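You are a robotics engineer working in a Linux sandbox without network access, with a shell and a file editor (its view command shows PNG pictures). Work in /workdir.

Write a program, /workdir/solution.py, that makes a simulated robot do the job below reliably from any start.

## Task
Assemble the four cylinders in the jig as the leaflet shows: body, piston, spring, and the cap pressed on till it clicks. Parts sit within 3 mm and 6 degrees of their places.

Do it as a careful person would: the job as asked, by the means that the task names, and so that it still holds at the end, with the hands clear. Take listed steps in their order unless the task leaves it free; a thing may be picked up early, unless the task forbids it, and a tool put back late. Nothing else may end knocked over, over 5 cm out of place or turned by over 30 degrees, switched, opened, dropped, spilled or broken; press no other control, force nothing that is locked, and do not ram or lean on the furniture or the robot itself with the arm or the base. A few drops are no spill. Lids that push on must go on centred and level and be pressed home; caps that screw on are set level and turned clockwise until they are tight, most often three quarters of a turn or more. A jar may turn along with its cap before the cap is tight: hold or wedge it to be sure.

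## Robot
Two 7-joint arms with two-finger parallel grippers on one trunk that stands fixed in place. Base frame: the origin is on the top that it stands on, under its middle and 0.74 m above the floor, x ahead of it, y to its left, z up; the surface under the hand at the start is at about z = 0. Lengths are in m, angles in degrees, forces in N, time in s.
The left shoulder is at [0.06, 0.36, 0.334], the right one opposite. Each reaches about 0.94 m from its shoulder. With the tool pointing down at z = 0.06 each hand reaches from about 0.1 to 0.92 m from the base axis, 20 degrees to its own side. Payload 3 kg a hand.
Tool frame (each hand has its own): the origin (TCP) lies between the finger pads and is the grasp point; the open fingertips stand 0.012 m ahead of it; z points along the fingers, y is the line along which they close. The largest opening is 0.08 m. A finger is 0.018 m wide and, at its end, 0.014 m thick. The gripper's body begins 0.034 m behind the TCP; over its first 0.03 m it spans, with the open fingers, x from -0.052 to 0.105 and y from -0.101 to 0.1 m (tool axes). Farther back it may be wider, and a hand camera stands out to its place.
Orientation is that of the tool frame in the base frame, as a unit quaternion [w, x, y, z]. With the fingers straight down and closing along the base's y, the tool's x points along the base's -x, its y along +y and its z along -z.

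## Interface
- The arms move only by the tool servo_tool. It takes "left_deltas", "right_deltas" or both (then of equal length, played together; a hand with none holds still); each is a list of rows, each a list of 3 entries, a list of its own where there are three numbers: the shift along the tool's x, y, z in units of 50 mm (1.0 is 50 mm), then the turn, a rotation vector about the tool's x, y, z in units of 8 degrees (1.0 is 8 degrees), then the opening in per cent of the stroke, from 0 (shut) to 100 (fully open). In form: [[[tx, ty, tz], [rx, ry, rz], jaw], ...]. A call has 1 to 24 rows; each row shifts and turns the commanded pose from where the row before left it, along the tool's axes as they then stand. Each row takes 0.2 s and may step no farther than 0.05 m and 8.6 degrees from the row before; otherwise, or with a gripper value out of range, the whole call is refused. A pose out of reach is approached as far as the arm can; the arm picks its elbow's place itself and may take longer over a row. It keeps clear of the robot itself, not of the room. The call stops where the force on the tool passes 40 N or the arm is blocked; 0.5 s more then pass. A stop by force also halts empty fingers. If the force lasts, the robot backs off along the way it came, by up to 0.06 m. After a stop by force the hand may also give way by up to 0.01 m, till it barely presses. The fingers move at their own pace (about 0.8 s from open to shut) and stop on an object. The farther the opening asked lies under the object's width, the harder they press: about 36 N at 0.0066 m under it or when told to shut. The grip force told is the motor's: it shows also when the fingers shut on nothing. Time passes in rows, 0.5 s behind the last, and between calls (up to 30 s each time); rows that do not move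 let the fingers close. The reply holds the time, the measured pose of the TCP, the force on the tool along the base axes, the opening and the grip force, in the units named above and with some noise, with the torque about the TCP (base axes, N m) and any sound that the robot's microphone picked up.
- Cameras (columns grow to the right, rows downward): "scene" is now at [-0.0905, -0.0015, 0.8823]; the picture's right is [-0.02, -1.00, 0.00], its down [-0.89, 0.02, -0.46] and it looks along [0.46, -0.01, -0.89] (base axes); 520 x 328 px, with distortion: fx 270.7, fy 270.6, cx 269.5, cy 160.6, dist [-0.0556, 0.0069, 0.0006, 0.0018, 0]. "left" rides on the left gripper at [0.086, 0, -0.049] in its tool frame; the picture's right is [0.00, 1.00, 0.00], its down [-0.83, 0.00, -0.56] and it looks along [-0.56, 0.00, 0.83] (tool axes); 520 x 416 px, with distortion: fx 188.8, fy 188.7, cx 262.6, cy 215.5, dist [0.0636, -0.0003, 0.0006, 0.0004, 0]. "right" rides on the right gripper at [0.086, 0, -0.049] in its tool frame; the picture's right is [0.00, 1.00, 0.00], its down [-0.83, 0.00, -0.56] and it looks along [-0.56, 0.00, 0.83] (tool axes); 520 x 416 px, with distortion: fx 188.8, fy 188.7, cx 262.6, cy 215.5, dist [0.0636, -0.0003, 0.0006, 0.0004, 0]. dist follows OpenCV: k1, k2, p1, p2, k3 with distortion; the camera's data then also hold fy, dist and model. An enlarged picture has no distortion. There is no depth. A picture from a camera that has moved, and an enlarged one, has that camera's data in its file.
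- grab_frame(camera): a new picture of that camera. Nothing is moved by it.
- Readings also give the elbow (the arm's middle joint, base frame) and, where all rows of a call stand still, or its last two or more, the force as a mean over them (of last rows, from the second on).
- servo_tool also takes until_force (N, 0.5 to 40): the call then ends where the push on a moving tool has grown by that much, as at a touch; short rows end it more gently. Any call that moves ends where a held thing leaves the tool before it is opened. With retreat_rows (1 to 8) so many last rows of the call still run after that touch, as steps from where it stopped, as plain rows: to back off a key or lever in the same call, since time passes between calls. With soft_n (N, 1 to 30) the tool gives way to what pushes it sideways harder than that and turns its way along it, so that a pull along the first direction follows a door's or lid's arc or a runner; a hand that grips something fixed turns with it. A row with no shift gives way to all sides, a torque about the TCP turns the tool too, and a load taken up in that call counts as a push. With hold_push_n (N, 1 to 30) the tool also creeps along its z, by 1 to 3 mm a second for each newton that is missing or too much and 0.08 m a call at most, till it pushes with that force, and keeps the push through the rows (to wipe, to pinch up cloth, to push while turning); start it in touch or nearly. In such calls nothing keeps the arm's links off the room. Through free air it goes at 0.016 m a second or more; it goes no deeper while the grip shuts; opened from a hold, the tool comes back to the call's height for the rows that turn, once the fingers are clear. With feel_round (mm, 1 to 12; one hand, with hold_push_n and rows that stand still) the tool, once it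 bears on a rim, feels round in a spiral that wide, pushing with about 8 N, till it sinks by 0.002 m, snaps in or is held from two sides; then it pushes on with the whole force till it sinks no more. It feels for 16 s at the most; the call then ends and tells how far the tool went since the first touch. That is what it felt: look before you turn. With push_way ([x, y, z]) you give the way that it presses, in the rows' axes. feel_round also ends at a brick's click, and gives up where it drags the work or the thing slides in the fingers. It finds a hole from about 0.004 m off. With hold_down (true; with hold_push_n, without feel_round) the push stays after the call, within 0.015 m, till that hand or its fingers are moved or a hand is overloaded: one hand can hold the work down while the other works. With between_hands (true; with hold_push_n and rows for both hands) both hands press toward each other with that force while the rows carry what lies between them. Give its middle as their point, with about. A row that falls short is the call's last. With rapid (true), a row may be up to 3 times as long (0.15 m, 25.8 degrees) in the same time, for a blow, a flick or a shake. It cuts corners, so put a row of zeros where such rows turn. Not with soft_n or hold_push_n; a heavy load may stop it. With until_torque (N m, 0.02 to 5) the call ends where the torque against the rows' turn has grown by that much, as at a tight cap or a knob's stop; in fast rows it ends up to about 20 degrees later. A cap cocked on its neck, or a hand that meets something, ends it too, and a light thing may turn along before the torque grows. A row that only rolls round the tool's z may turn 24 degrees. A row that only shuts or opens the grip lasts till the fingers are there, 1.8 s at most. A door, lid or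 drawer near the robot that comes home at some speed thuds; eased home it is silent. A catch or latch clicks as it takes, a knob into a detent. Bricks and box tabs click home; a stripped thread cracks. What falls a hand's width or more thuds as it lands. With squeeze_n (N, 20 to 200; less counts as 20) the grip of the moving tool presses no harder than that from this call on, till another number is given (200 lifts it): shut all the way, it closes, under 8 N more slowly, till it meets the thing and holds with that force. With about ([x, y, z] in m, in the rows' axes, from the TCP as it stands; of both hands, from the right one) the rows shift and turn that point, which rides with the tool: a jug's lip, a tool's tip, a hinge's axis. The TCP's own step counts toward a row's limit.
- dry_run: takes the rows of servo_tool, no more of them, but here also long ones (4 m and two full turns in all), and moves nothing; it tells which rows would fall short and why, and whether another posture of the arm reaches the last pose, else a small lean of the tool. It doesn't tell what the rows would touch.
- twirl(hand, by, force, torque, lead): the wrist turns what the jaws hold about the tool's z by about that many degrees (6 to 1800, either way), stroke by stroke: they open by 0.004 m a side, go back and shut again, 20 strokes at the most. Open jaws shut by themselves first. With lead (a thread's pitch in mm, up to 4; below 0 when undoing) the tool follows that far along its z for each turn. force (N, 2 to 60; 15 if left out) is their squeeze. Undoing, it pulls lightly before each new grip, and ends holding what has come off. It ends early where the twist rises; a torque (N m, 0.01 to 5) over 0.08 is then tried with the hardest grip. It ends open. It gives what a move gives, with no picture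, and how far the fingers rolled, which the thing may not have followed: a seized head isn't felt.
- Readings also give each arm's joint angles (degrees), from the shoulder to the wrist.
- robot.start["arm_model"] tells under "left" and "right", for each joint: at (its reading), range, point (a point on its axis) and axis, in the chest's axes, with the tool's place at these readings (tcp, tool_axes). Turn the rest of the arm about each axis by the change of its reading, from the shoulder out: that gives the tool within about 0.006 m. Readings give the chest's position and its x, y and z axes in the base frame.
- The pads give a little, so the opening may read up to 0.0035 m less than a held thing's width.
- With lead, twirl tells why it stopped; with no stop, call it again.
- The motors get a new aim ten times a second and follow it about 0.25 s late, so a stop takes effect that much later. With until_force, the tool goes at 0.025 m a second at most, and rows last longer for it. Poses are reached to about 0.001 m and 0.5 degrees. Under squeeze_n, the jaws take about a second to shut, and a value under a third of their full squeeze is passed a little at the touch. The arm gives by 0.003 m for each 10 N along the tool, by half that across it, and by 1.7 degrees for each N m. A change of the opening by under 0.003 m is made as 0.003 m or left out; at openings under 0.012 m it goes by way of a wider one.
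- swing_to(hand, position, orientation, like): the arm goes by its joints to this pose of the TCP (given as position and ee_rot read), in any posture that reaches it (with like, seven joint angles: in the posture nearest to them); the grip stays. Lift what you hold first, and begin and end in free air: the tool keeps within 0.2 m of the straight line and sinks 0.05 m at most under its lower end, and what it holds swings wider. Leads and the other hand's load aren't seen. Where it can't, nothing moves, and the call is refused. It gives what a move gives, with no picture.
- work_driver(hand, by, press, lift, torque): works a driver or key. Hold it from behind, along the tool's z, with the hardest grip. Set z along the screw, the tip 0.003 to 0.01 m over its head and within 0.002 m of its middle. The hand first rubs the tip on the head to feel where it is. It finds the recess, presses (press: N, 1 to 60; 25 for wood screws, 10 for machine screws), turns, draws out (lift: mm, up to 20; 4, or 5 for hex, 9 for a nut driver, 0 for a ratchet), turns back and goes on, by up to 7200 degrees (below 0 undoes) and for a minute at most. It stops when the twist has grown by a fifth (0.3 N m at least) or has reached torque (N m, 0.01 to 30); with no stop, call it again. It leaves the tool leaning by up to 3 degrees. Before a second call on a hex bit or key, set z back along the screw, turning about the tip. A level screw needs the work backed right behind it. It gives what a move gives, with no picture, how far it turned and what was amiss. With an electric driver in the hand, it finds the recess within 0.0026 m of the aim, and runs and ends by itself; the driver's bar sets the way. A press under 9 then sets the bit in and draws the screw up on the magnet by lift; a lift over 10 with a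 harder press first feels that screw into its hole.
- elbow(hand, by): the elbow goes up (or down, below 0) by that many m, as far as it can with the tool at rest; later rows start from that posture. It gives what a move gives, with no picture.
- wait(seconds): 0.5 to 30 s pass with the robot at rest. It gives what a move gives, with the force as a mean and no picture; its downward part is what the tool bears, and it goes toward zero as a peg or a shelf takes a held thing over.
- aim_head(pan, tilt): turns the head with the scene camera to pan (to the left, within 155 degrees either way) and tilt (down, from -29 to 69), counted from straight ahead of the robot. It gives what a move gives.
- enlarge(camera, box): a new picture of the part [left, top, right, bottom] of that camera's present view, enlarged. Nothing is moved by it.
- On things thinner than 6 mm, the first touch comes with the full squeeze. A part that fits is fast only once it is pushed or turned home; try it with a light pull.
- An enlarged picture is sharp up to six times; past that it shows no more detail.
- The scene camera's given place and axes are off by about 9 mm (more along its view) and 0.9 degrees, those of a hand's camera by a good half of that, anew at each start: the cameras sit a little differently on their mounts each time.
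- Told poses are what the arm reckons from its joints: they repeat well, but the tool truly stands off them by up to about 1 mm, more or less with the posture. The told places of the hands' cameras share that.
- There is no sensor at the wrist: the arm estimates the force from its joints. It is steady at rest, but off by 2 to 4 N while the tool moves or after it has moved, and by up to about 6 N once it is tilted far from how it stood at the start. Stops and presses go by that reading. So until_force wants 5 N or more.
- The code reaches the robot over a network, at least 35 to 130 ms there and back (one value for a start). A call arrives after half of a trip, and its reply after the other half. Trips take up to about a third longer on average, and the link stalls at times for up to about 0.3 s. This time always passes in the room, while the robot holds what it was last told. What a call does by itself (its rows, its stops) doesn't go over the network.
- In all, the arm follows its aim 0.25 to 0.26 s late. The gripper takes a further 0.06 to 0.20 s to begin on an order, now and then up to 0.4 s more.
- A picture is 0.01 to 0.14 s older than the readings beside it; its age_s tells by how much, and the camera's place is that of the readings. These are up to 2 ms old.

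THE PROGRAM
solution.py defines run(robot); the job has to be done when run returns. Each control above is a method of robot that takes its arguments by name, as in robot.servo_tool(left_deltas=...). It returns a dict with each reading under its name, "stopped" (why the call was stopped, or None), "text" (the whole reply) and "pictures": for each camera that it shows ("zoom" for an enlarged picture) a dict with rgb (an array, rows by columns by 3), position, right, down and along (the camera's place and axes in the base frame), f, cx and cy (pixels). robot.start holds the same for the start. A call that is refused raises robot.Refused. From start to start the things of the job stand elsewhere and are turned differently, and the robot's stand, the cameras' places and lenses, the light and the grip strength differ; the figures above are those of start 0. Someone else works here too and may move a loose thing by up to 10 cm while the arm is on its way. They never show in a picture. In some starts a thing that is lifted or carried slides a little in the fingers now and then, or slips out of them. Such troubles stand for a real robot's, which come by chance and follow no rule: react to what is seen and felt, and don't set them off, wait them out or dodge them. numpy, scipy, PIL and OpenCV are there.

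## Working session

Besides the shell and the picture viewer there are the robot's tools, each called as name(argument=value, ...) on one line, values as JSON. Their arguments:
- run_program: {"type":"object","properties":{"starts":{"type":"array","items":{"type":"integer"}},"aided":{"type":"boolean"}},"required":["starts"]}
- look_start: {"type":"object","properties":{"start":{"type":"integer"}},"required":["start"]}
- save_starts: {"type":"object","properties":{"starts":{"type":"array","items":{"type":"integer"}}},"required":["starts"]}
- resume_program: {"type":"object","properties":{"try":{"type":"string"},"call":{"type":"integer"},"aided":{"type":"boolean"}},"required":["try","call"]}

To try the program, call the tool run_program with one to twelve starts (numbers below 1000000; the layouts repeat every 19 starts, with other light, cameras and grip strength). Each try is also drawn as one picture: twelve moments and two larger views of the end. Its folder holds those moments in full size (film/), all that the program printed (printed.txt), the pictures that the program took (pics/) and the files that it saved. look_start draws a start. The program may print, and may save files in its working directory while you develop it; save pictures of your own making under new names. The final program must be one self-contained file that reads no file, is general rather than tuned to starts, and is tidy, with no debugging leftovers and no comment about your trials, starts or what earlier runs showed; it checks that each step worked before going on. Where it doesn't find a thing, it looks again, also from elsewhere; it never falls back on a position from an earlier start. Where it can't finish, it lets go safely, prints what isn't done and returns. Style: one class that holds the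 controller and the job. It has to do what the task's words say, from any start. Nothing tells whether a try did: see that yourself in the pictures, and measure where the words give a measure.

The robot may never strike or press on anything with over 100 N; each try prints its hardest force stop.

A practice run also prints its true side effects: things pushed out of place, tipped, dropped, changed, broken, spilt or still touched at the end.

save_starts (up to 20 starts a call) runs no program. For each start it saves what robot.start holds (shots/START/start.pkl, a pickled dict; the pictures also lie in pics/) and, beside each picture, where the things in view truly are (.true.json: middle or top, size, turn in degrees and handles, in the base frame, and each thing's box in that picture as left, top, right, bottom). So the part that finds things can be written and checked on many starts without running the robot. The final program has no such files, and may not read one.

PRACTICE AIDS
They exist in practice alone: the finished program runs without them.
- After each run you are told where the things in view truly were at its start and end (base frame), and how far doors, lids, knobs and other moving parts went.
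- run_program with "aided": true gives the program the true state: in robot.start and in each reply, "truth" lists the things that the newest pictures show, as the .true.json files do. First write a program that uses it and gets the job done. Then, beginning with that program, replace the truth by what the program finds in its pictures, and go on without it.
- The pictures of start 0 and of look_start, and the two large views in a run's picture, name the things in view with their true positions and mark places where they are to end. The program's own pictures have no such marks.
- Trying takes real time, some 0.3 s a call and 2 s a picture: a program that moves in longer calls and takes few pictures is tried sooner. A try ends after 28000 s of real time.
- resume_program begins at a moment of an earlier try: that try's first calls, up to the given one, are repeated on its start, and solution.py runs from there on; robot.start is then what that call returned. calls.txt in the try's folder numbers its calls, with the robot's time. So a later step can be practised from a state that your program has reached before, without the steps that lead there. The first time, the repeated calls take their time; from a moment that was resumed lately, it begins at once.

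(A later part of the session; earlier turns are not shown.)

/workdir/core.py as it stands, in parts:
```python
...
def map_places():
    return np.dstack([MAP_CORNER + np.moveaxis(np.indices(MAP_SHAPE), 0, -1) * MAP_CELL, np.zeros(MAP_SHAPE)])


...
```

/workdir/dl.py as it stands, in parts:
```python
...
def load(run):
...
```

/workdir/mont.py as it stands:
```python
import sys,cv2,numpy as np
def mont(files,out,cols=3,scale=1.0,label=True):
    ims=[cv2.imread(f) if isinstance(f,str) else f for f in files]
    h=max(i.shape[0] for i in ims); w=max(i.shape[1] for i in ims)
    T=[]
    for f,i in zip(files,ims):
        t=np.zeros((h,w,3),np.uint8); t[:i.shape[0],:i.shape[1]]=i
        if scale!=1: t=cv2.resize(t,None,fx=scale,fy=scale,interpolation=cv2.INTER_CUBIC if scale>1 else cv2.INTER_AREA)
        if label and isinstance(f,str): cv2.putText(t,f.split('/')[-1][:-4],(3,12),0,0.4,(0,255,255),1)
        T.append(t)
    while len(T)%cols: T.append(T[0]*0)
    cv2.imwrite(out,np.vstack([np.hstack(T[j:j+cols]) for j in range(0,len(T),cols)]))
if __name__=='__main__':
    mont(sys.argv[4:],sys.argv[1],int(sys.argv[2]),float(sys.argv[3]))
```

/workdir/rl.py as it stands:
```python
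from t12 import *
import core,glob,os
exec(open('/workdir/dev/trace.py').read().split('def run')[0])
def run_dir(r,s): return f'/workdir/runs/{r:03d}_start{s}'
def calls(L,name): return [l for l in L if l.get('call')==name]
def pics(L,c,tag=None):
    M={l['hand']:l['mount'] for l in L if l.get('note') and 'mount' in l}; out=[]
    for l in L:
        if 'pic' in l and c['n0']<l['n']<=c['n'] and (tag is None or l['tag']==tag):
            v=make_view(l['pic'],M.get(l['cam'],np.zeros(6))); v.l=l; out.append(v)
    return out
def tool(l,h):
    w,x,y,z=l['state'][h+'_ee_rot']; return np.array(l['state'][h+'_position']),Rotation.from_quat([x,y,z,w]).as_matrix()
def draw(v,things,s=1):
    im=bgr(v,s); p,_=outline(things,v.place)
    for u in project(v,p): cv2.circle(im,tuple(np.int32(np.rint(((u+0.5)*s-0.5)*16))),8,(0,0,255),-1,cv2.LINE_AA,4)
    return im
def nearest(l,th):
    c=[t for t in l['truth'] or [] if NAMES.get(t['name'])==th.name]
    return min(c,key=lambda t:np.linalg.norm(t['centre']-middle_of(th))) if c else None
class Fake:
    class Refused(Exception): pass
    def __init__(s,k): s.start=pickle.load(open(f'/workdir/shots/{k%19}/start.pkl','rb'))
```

```bash
cd /workdir && grep -v " plan\| lower\|line_up\|leave_on" runs/020_start2/trace.txt | cut -c1-250 | awk -F'[#-]' '{print}' | sed -n '/#2[3-9][0-9]/,$p' | head -70
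```

```text
    #241-243 t=375 cpu0.2 measure[right, [<black piston [487.8, -438.8, 3.0] ax[0.0, 0.0, 1.0]>], 0.0120, -15.0000, q[-7, 20, -3, 153, 1, -3, 4]] -> [<black piston [487.9, -438.3, 3.0] ax[0.0, 0.0, 1.0]>] | off truth [-0.1, 1.7, -1.5] tilt 0
    #243-248 t=386 cpu0.0 grip[<black piston [487.9, -438.3, 3.0] ax[0.0, 0.0, 1.0]>, right, [487.9, -438.3, 42.4], R(yaw -15 tilt -10), q[-7, 20, -3, 153, 2, -3, 4]] -> None held <black piston [7.3, -0.2, 38.7] ax[-0.17, 0.01, -0.98]> holds True
  #237-248 t=386 cpu1.3 pick[<black piston [487.8, -438.8, 3.0] ax[0.0, 0.0, 1.0]>, 2] -> right held <black piston [7.3, -0.2, 38.7] ax[-0.17, 0.01, -0.98]> holds True
    #248-250 t=390 cpu0.5 measure[right, [<silver body [297.6, -254.2, 14.0] ax[0.0, 0.0, 1.0]>], 0.0060, -150.0507, q[-82, 56, 79, 166, -82, 61, -133]] -> [<silver body [298.6, -253.4, 14.0] ax[0.0, 0.0, 1.0]>] | off truth [0.6, 0.6, -0.5] tilt 0
        #250-252 t=395 cpu0.0 withdraw[right] -> None
      #250-252 t=395 cpu0.8 travel[right, [298.1, -253.6, 98.4], R(yaw -150 tilt -10), q[-89, 57, 91, 168, -73, 65, -137]] -> False
    #250-252 t=395 cpu0.9 come_over[right, [298.1, -253.6, 63.4], R(yaw -150 tilt -10), q[-82, 56, 79, 166, -82, 61, -133]] -> False
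  #248-252 t=395 cpu3.4 insert[right, 2] -> False
  #252-257 t=407 cpu0.3 put_down[right] -> None
#237-257 t=407 cpu5.0 add_part[2] -> None stacks [2, 2, 1, 1] clicked []
  #260 servo_tool t=417.8 left p=[0.6912, 0.1979, 0.3572] F=[0.3, 0.5, 0.8] op=0.0218/0.0 q=[ 7. 19.  7. 89.  1. 74. 23.] stop=stopped in row 17 (left hand): the arm was blocked (hand on something  ['the left wrist leant on something, up to 40 N', 'h
  #261 servo_tool t=418.7 left p=[0.6932, 0.1959, 0.3561] F=[1.2, -0.9, -0.2] op=0.0218/0.0 q=[ 8. 19.  7. 89.  1. 73. 23.] stop=stopped in row 2 (left hand): the force on the tool passed its limit a ['hardest press of base, trunk or arm so far: 32 N
  #262 servo_tool t=419.6 left p=[0.6945, 0.1905, 0.3497] F=[1.9, -0.1, 0.2] op=0.0218/0.0 q=[ 8. 19.  7. 90.  1. 71. 24.] stop=stopped in row 2 (left hand): the force on the tool passed its limit a ['hardest press of base, trunk or arm so far: 32 N'
        #259-262 t=420 cpu0.1 travel[left, [725.5, 59.5, 119.0], R(yaw 15 tilt 8), q[24, 51, -1, 72, 6, 64, 35]] -> False
  #263 servo_tool t=420.6 left p=[0.6949, 0.1821, 0.3402] F=[0.0, -0.3, 0.7] op=0.0218/0.1 q=[ 8. 19.  8. 91.  1. 69. 25.] stop=stopped in row 2 (left hand): the force on the tool passed its limit a ['hardest press of base, trunk or arm so far: 32 N'
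  #264 servo_tool t=421.5 left p=[0.6964, 0.1775, 0.337] F=[-1.6, -0.3, 0.9] op=0.0218/0.1 q=[ 9. 19.  8. 92.  1. 67. 26.] stop=stopped in row 2 (left hand): the force on the tool passed its limit a ['hardest press of base, trunk or arm so far: 32 N'
  #265 servo_tool t=422.4 left p=[0.697, 0.1726, 0.3326] F=[0.2, -0.2, 0.1] op=0.0218/0.1 q=[ 9. 19.  8. 93.  1. 65. 27.] stop=stopped in row 2 (left hand): the force on the tool passed its limit a ['hardest press of base, trunk or arm so far: 32 N']
        #262-265 t=422 cpu0.0 travel[left, [725.5, 59.5, 169.0], R(yaw 15 tilt 8), q[22, 47, 2, 71, 3, 69, 37]] -> False
  #266 servo_tool t=423.3 left p=[0.6962, 0.1702, 0.3301] F=[2.0, -0.2, -0.9] op=0.0218/0.0 q=[ 9. 20.  8. 93.  1. 66. 28.] stop=stopped in row 2 (left hand): the force on the tool passed its limit a ['hardest press of base, trunk or arm so far: 32 N
  #267 servo_tool t=424.1 left p=[0.6963, 0.1667, 0.327] F=[-0.6, 0.5, 0.3] op=0.0218/0.0 q=[ 9. 20.  8. 93.  1. 65. 28.] stop=stopped in row 2 (left hand): the force on the tool passed its limit a ['hardest press of base, trunk or arm so far: 32 N']
  #268 servo_tool t=425.0 left p=[0.6962, 0.1626, 0.3231] F=[1.1, -0.5, 0.1] op=0.0218/0.1 q=[10. 20.  8. 93.  1. 65. 28.] stop=stopped in row 2 (left hand): the force on the tool passed its limit a ['hardest press of base, trunk or arm so far: 32 N'
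        #265-268 t=425 cpu0.0 travel[left, [709.1, 55.1, 151.9], R(yaw 15 tilt 22), q[22, 56, 0, 56, 13, 86, 33]] -> False
  #269 servo_tool t=425.9 left p=[0.6965, 0.1606, 0.3225] F=[-2.4, -0.7, 0.0] op=0.0218/0.0 q=[10. 20.  8. 93.  1. 64. 29.] stop=stopped in row 2 (left hand): the force on the tool passed its limit a ['hardest press of base, trunk or arm so far: 32 N
  #270 servo_tool t=426.8 left p=[0.6965, 0.1581, 0.3208] F=[-0.9, -2.4, 1.0] op=0.0218/0.1 q=[10. 20.  8. 93.  1. 64. 30.] stop=stopped in row 2 (left hand): the force on the tool passed its limit a ['hardest press of base, trunk or arm so far: 32 N
  #271 servo_tool t=427.7 left p=[0.697, 0.1563, 0.3201] F=[-3.1, -1.5, 0.9] op=0.0218/0.1 q=[10. 20.  8. 94.  1. 63. 31.] stop=stopped in row 2 (left hand): the force on the tool passed its limit a ['hardest press of base, trunk or arm so far: 32 N'
        #268-271 t=428 cpu0.0 travel[left, [725.5, 59.5, 229.0], R(yaw 15 tilt 8), q[22, 44, 1, 68, 4, 75, 37]] -> False
  #272 servo_tool t=429.0 left p=[0.6905, 0.144, 0.2725] F=[1.7, -0.4, 0.1] op=0.0218/0.0 q=[12. 22.  6. 98.  2. 58. 44.] stop=stopped in row 4 (left hand): the force on the tool passed its limit a ['hardest press of base, trunk or arm so far: 32 N']
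  #273 servo_tool t=429.9 left p=[0.6894, 0.1429, 0.2711] F=[0.8, -0.4, -0.1] op=0.0218/0.0 q=[12. 23.  6. 97.  3. 58. 45.] stop=stopped in row 2 (left hand): the force on the tool passed its limit a ['hardest press of base, trunk or arm so far: 32 N
  #274 servo_tool t=430.8 left p=[0.6864, 0.1383, 0.2651] F=[1.2, -0.5, 1.1] op=0.0218/0.0 q=[13. 22.  6. 99.  3. 56. 47.] stop=stopped in row 2 (left hand): the force on the tool passed its limit a ['hardest press of base, trunk or arm so far: 32 N'
        #271-274 t=431 cpu0.0 travel[left, [676.6, 112.8, 119.0], R(yaw 70 tilt 8), q[19, 35, 2, 101, 10, 44, 83]] -> False
      #259-274 t=431 cpu0.3 look_down[left, [649.8, 39.2, 19.5], 0.1600, -30.0000, q[28, 45, 1, 97, -1, 38, -1]] -> False
    #259-274 t=431 cpu0.3 measure[left, [<black piston [649.8, 39.2, 0.0] ax[0.0, 0.0, 1.0]>], 0.0120, -30.0000, q[28, 45, 1, 97, -1, 38, -1]] -> None
  #257-274 t=431 cpu0.9 pick[<black piston [649.8, 39.2, 0.0] ax[0.0, 0.0, 1.0]>, 2] -> left held None holds False
  #275 servo_tool t=432.5 left p=[0.6866, 0.1386, 0.2651] F=[1.2, -0.6, 0.9] op=0.0795/0.1 q=[13. 22.  6. 99.  3. 56. 47.] stop=None ['hardest press of base, trunk or arm so far: 32 N']
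  #276 servo_tool t=435.8 left p=[0.6631, 0.0525, 0.2869] F=[1.7, -1.1, 0.3] op=0.0795/0.0 q=[17. 30. 12. 82. -2. 75. 31.] stop=stopped in row 4 (left hand): the arm was blocked (hand on something o ['the left wrist leant on something, up to 271 N', 
  #277 servo_tool t=437.9 left p=[0.6626, 0.0429, 0.2888] F=[2.6, -1.7, 1.2] op=0.0795/0.1 q=[18. 31. 12. 81. -2. 76. 29.] stop=stopped in row 1 (left hand): the arm was blocked (hand on something o ['the left wrist leant on something, up to 71 N', '
  #278 servo_tool t=439.7 left p=[0.6624, 0.0409, 0.2896] F=[2.5, 0.8, -0.1] op=0.0795/0.1 q=[18. 31. 12. 80. -2. 76. 29.] stop=stopped in row 1 (left hand): the arm was blocked (hand on something o ['the left wrist leant on something, up to 57 N', '
        #275-278 t=440 cpu0.0 travel[left, [678.2, 39.2, 289.5], R(yaw 0 tilt 8), q[28, 34, -3, 75, 5, 79, 25]] -> False
  #279 servo_tool t=441.8 left p=[0.648, 0.0391, 0.2869] F=[1.0, -0.3, 0.6] op=0.0795/0.0 q=[18. 31. 12. 81. -1. 79. 29.] stop=stopped in row 2 (left hand): the arm was blocked (hand on something o ['the left wrist leant on something, up to 80 N', 'h
  #280 servo_tool t=443.8 left p=[0.6377, 0.0381, 0.2853] F=[3.5, 0.2, -0.5] op=0.0795/0.1 q=[17. 31. 13. 81.  0. 81. 29.] stop=stopped in row 2 (left hand): the arm was blocked (hand on something o ['the left wrist leant on something, up to 92 N', '
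  #281 servo_tool t=445.1 left p=[0.6418, 0.0375, 0.2839] F=[1.8, 0.5, 0.1] op=0.0795/0.0 q=[17. 33. 13. 77.  1. 84. 28.] stop=stopped in row 2 (left hand): the arm was blocked (hand on something o ['the left wrist leant on something, up to 152 N', '
        #278-281 t=445 cpu0.0 travel[left, [661.2, 39.2, 272.4], R(yaw 0 tilt 22), q[25, 43, 1, 61, 9, 96, 25]] -> False
  #282 servo_tool t=445.9 left p=[0.6417, 0.0378, 0.284] F=[2.1, 0.5, 0.3] op=0.0795/0.1 q=[17. 33. 13. 77.  1. 84. 28.] stop=stopped in row 2 (left hand): the arm was blocked (hand on something o ['the left wrist leant on something, up to 26 N', 'ha
  #283 servo_tool t=446.6 left p=[0.6414, 0.0383, 0.2841] F=[2.4, 0.4, 0.0] op=0.0795/0.0 q=[17. 33. 13. 77.  1. 84. 28.] stop=stopped in row 2 (left hand): the arm was blocked (hand on something o ['the left wrist leant on something, up to 31 N', 'h
  #284 servo_tool t=447.4 left p=[0.6414, 0.0385, 0.2842] F=[2.1, 0.3, -0.3] op=0.0795/0.1 q=[17. 33. 13. 77.  1. 84. 28.] stop=stopped in row 2 (left hand): the arm was blocked (hand on something o ['the left wrist leant on something, up to 30 N', '
        #281-284 t=447 cpu0.0 travel[left, [678.2, 39.2, 339.5], R(yaw 0 tilt 8), q[25, 33, 2, 69, 2, 85, 26]] -> False
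  #285 servo_tool t=448.2 left p=[0.6407, 0.0383, 0.2845] F=[2.4, 0.3, -0.3] op=0.0795/0.1 q=[17. 33. 13. 77.  1. 84. 28.] stop=stopped in row 2 (left hand): the arm was blocked (hand on something o ['the left wrist leant on something, up to 34 N', '
  #286 servo_tool t=449.0 left p=[0.6404, 0.0381, 0.2847] F=[2.3, 0.6, -0.3] op=0.0795/0.1 q=[17. 33. 13. 77.  1. 84. 28.] stop=stopped in row 2 (left hand): the arm was blocked (hand on something o ['the left wrist leant on something, up to 24 N', '
  #287 servo_tool t=449.8 left p=[0.6398, 0.038, 0.2849] F=[2.1, 0.9, -0.7] op=0.0795/0.0 q=[17. 33. 13. 77.  1. 85. 28.] stop=stopped in row 2 (left hand): the arm was blocked (hand on something o ['the left wrist leant on something, up to 28 N', 'h
        #284-287 t=450 cpu0.0 travel[left, [640.6, 39.2, 259.8], R(yaw 0 tilt 36), q[23, 55, 2, 43, 14, 114, 26]] -> False
  #288 servo_tool t=450.6 left p=[0.6394, 0.038, 0.2851] F=[2.2, 0.5, -0.5] op=0.0795/0.1 q=[17. 33. 13. 77.  1. 85. 28.] stop=stopped in row 2 (left hand): the arm was blocked (hand on something o ['the left wrist leant on something, up to 28 N', 'h
  #289 servo_tool t=451.4 left p=[0.6388, 0.0379, 0.2852] F=[2.5, 0.5, -0.5] op=0.0795/0.1 q=[17. 33. 13. 77.  1. 85. 28.] stop=stopped in row 2 (left hand): the arm was blocked (hand on something o ['the left wrist leant on something, up to 27 N', '
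  #290 servo_tool t=452.2 left p=[0.6383, 0.0379, 0.2855] F=[2.5, 0.7, -0.2] op=0.0795/0.0 q=[17. 33. 13. 77.  1. 85. 28.] stop=stopped in row 2 (left hand): the arm was blocked (hand on something o ['the left wrist leant on something, up to 27 N', '
        #287-290 t=452 cpu0.0 travel[left, [661.2, 39.2, 322.4], R(yaw 0 tilt 22), q[23, 43, 3, 53, 7, 103, 26]] -> False
      #275-290 t=452 cpu0.1 look_down[left, [599.8, 39.2, 0.0], 0.3500, 0] -> False
  #291 servo_tool t=453.1 left p=[0.638, 0.0373, 0.286] F=[2.2, 1.1, -0.3] op=0.0795/0.0 q=[17. 33. 13. 77.  1. 85. 29.] stop=stopped in row 2 (left hand): the arm was blocked (hand on something o ['the left wrist leant on something, up to 38 N', 'ha
  #292 servo_tool t=453.9 left p=[0.6385, 0.0365, 0.2857] F=[2.3, 1.1, 0.4] op=0.0795/0.0 q=[17. 33. 13. 77.  2. 85. 30.] stop=stopped in row 2 (left hand): the arm was blocked (hand on something o ['the left wrist leant on something, up to 43 N', 'h
  #293 servo_tool t=454.8 left p=[0.6384, 0.0364, 0.2858] F=[2.2, 1.3, 0.4] op=0.0795/0.1 q=[17. 33. 13. 77.  2. 85. 30.] stop=stopped in row 2 (left hand): the arm was blocked (hand on something o ['the left wrist leant on something, up to 36 N', 'h
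        #290-293 t=455 cpu0.0 travel[left, [755.2, 94.6, 289.5], R(yaw 45 tilt 8), q[19, 43, 0, 60, 7, 80, 63]] -> False
  #294 servo_tool t=455.6 left p=[0.6389, 0.0363, 0.2855] F=[1.8, 1.3, 0.4] op=0.0795/0.0 q=[17. 33. 13. 77.  2. 85. 30.] stop=stopped in row 2 (left hand): the arm was blocked (hand on something o ['the left wrist leant on something, up to 39 N', 'h
  #295 servo_tool t=456.4 left p=[0.6387, 0.0363, 0.2856] F=[1.8, 1.0, 0.3] op=0.0795/0.1 q=[17. 33. 13. 77.  2. 85. 30.] stop=stopped in row 2 (left hand): the arm was blocked (hand on something o ['the left wrist leant on something, up to 38 N', 'h
  #296 servo_tool t=457.2 left p=[0.639, 0.0366, 0.2855] F=[1.8, 0.3, 0.1] op=0.0795/0.0 q=[17. 33. 13. 77.  2. 85. 30.] stop=stopped in row 2 (left hand): the arm was blocked (hand on something o ['the left wrist leant on something, up to 39 N', 'ha
        #293-296 t=457 cpu0.0 travel[left, [715.6, 70.6, 289.5], R(yaw 0 tilt 8), q[21, 39, 2, 66, 2, 82, 23]] -> False
  #297 servo_tool t=458.0 left p=[0.6389, 0.0359, 0.2856] F=[1.7, 0.6, 0.2] op=0.0795/0.0 q=[17. 33. 13. 77.  2. 85. 30.] stop=stopped in row 2 (left hand): the arm was blocked (hand on something o ['the left wrist leant on something, up to 40 N', 'h
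  #298 servo_tool t=458.8 left p=[0.639, 0.0349, 0.2854] F=[1.5, 0.7, 0.0] op=0.0795/0.1 q=[18. 33. 13. 77.  2. 84. 31.] stop=stopped in row 2 (left hand): the arm was blocked (hand on something o ['the left wrist leant on something, up to 44 N', 'ha
  #299 servo_tool t=459.6 left p=[0.6388, 0.0349, 0.2854] F=[1.5, 0.4, -0.1] op=0.0795/0.1 q=[18. 33. 13. 77.  2. 84. 31.] stop=stopped in row 2 (left hand): the arm was blocked (hand on something o ['the left wrist leant on something, up to 42 N', '
        #296-299 t=460 cpu0.0 travel[left, [743.3, 82.6, 272.4], R(yaw 45 tilt 22), q[18, 49, -2, 53, 20, 89, 59]] -> False
  #300 servo_tool t=460.4 left p=[0.6388, 0.0349, 0.2855] F=[1.5, 0.5, -0.2] op=0.0795/0.1 q=[18. 33. 13. 77.  2. 85. 31.] stop=stopped in row 2 (left hand): the arm was blocked (hand on something o ['the left wrist leant on something, up to 28 N', '
  #301 servo_tool t=461.3 left p=[0.6389, 0.0349, 0.2854] F=[1.3, 0.7, -0.1] op=0.0795/0.1 q=[18. 33. 13. 77.  2. 84. 32.] stop=stopped in row 2 (left hand): the arm was blocked (hand on something o ['the left wrist leant on something, up to 38 N', '
  #302 servo_tool t=462.1 left p=[0.6386, 0.0345, 0.2856] F=[1.2, 1.0, -0.3] op=0.0795/0.0 q=[18. 33. 13. 77.  2. 85. 32.] stop=stopped in row 2 (left hand): the arm was blocked (hand on something o ['the left wrist leant on something, up to 37 N', '
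```

View /workdir/runs/020_start2/film.png

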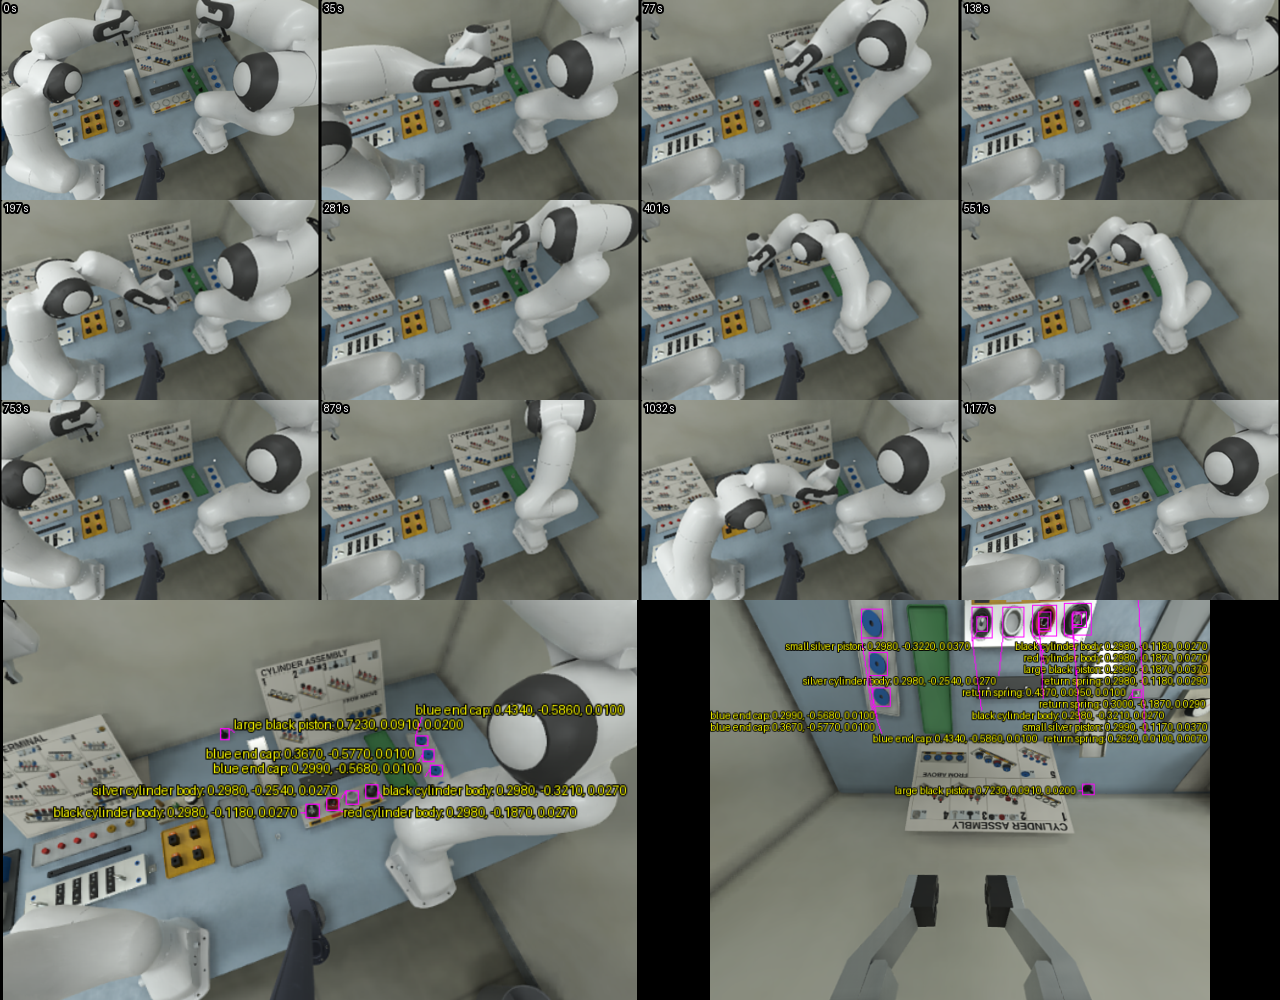

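```bash
cd /workdir && cat > t37.py <<'E'
from rl import *
LAY=pickle.load(open('cache/layouts.pkl','rb')); P=map_places(); ims=[]
for s in range(19):
    J,b,T=LAY[s]; bare=(b<0.001)&(P[...,0]>0.3); jig=J['left']
    xs=np.array([P[:,k,0][bare[:,k]].max() for k in range(b.shape[1]) if bare[:,k].sum()>20])
    ys=P[...,1][bare]
    print(s,'jig',jig[:2].round(3),'back',np.percentile(xs,[70,90,100]).round(3),'y',ys.min().round(3),ys.max().round(3))
    im=cv2.applyColorMap(np.uint8(np.clip(np.sqrt(b/0.3),0,1)*255),cv2.COLORMAP_TURBO)[160:520,100:780][::-1,::-1]
    ims.append(np.ascontiguousarray(im))
from mont import mont
mont(ims[:12],'v/a.png',3,0.85)
E
python3 t37.py; grep -n "wall" runs/020_start2/printed.txt | head -3 | cut -c1-200; grep "#260 \|#276 " runs/020_start2/trace.txt | cut -c150-600
```

```text
0 jig [ 0.261 -0.021] back [0.745 0.745 0.747] y -0.62 0.577
1 jig [0.262 0.08 ] back [0.747 0.747 0.747] y -0.525 0.678
2 jig [ 0.261 -0.22 ] back [0.745 0.745 0.747] y -0.82 0.525
3 jig [ 0.262 -0.021] back [0.747 0.75  0.753] y -0.62 0.577
4 jig [0.261 0.03 ] back [0.747 0.747 0.75 ] y -0.568 0.63
5 jig [ 0.262 -0.02 ] back [0.747 0.747 0.747] y -0.618 0.58
6 jig [0.262 0.08 ] back [0.747 0.747 0.75 ] y -0.525 0.678
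7 jig [ 0.262 -0.02 ] back [0.747 0.747 0.75 ] y -0.618 0.58
8 jig [0.262 0.03 ] back [0.747 0.75  0.75 ] y -0.57 0.628
9 jig [0.211 0.08 ] back [0.695 0.697 0.697] y -0.525 0.678
10 jig [0.261 0.079] back [0.747 0.747 0.747] y -0.525 0.678
11 jig [0.262 0.08 ] back [0.747 0.747 0.75 ] y -0.525 0.678
12 jig [ 0.262 -0.119] back [0.747 0.747 0.75 ] y -0.718 0.525
13 jig [0.261 0.079] back [0.747 0.75  0.75 ] y -0.525 0.678
14 jig [0.262 0.03 ] back [0.747 0.747 0.747] y -0.57 0.628
15 jig [0.261 0.08 ] back [0.747 0.747 0.75 ] y -0.525 0.678
16 jig [0.262 0.03 ] back [0.747 0.75  0.75 ] y -0.568 0.63
17 jig [ 0.262 -0.02 ] back [0.747 0.747 0.747] y -0.618 0.58
18 jig [ 0.261 -0.02 ] back [0.745 0.747 0.747] y -0.618 0.58
t hand): the arm was blocked (hand on something  ['the left wrist leant on something, up to 40 N', 'hardest press of base, trunk or arm so far: 32 N']
t hand): the arm was blocked (hand on something o ['the left wrist leant on something, up to 271 N', 'hardest press of base, trunk or arm so far: 256 N']
```

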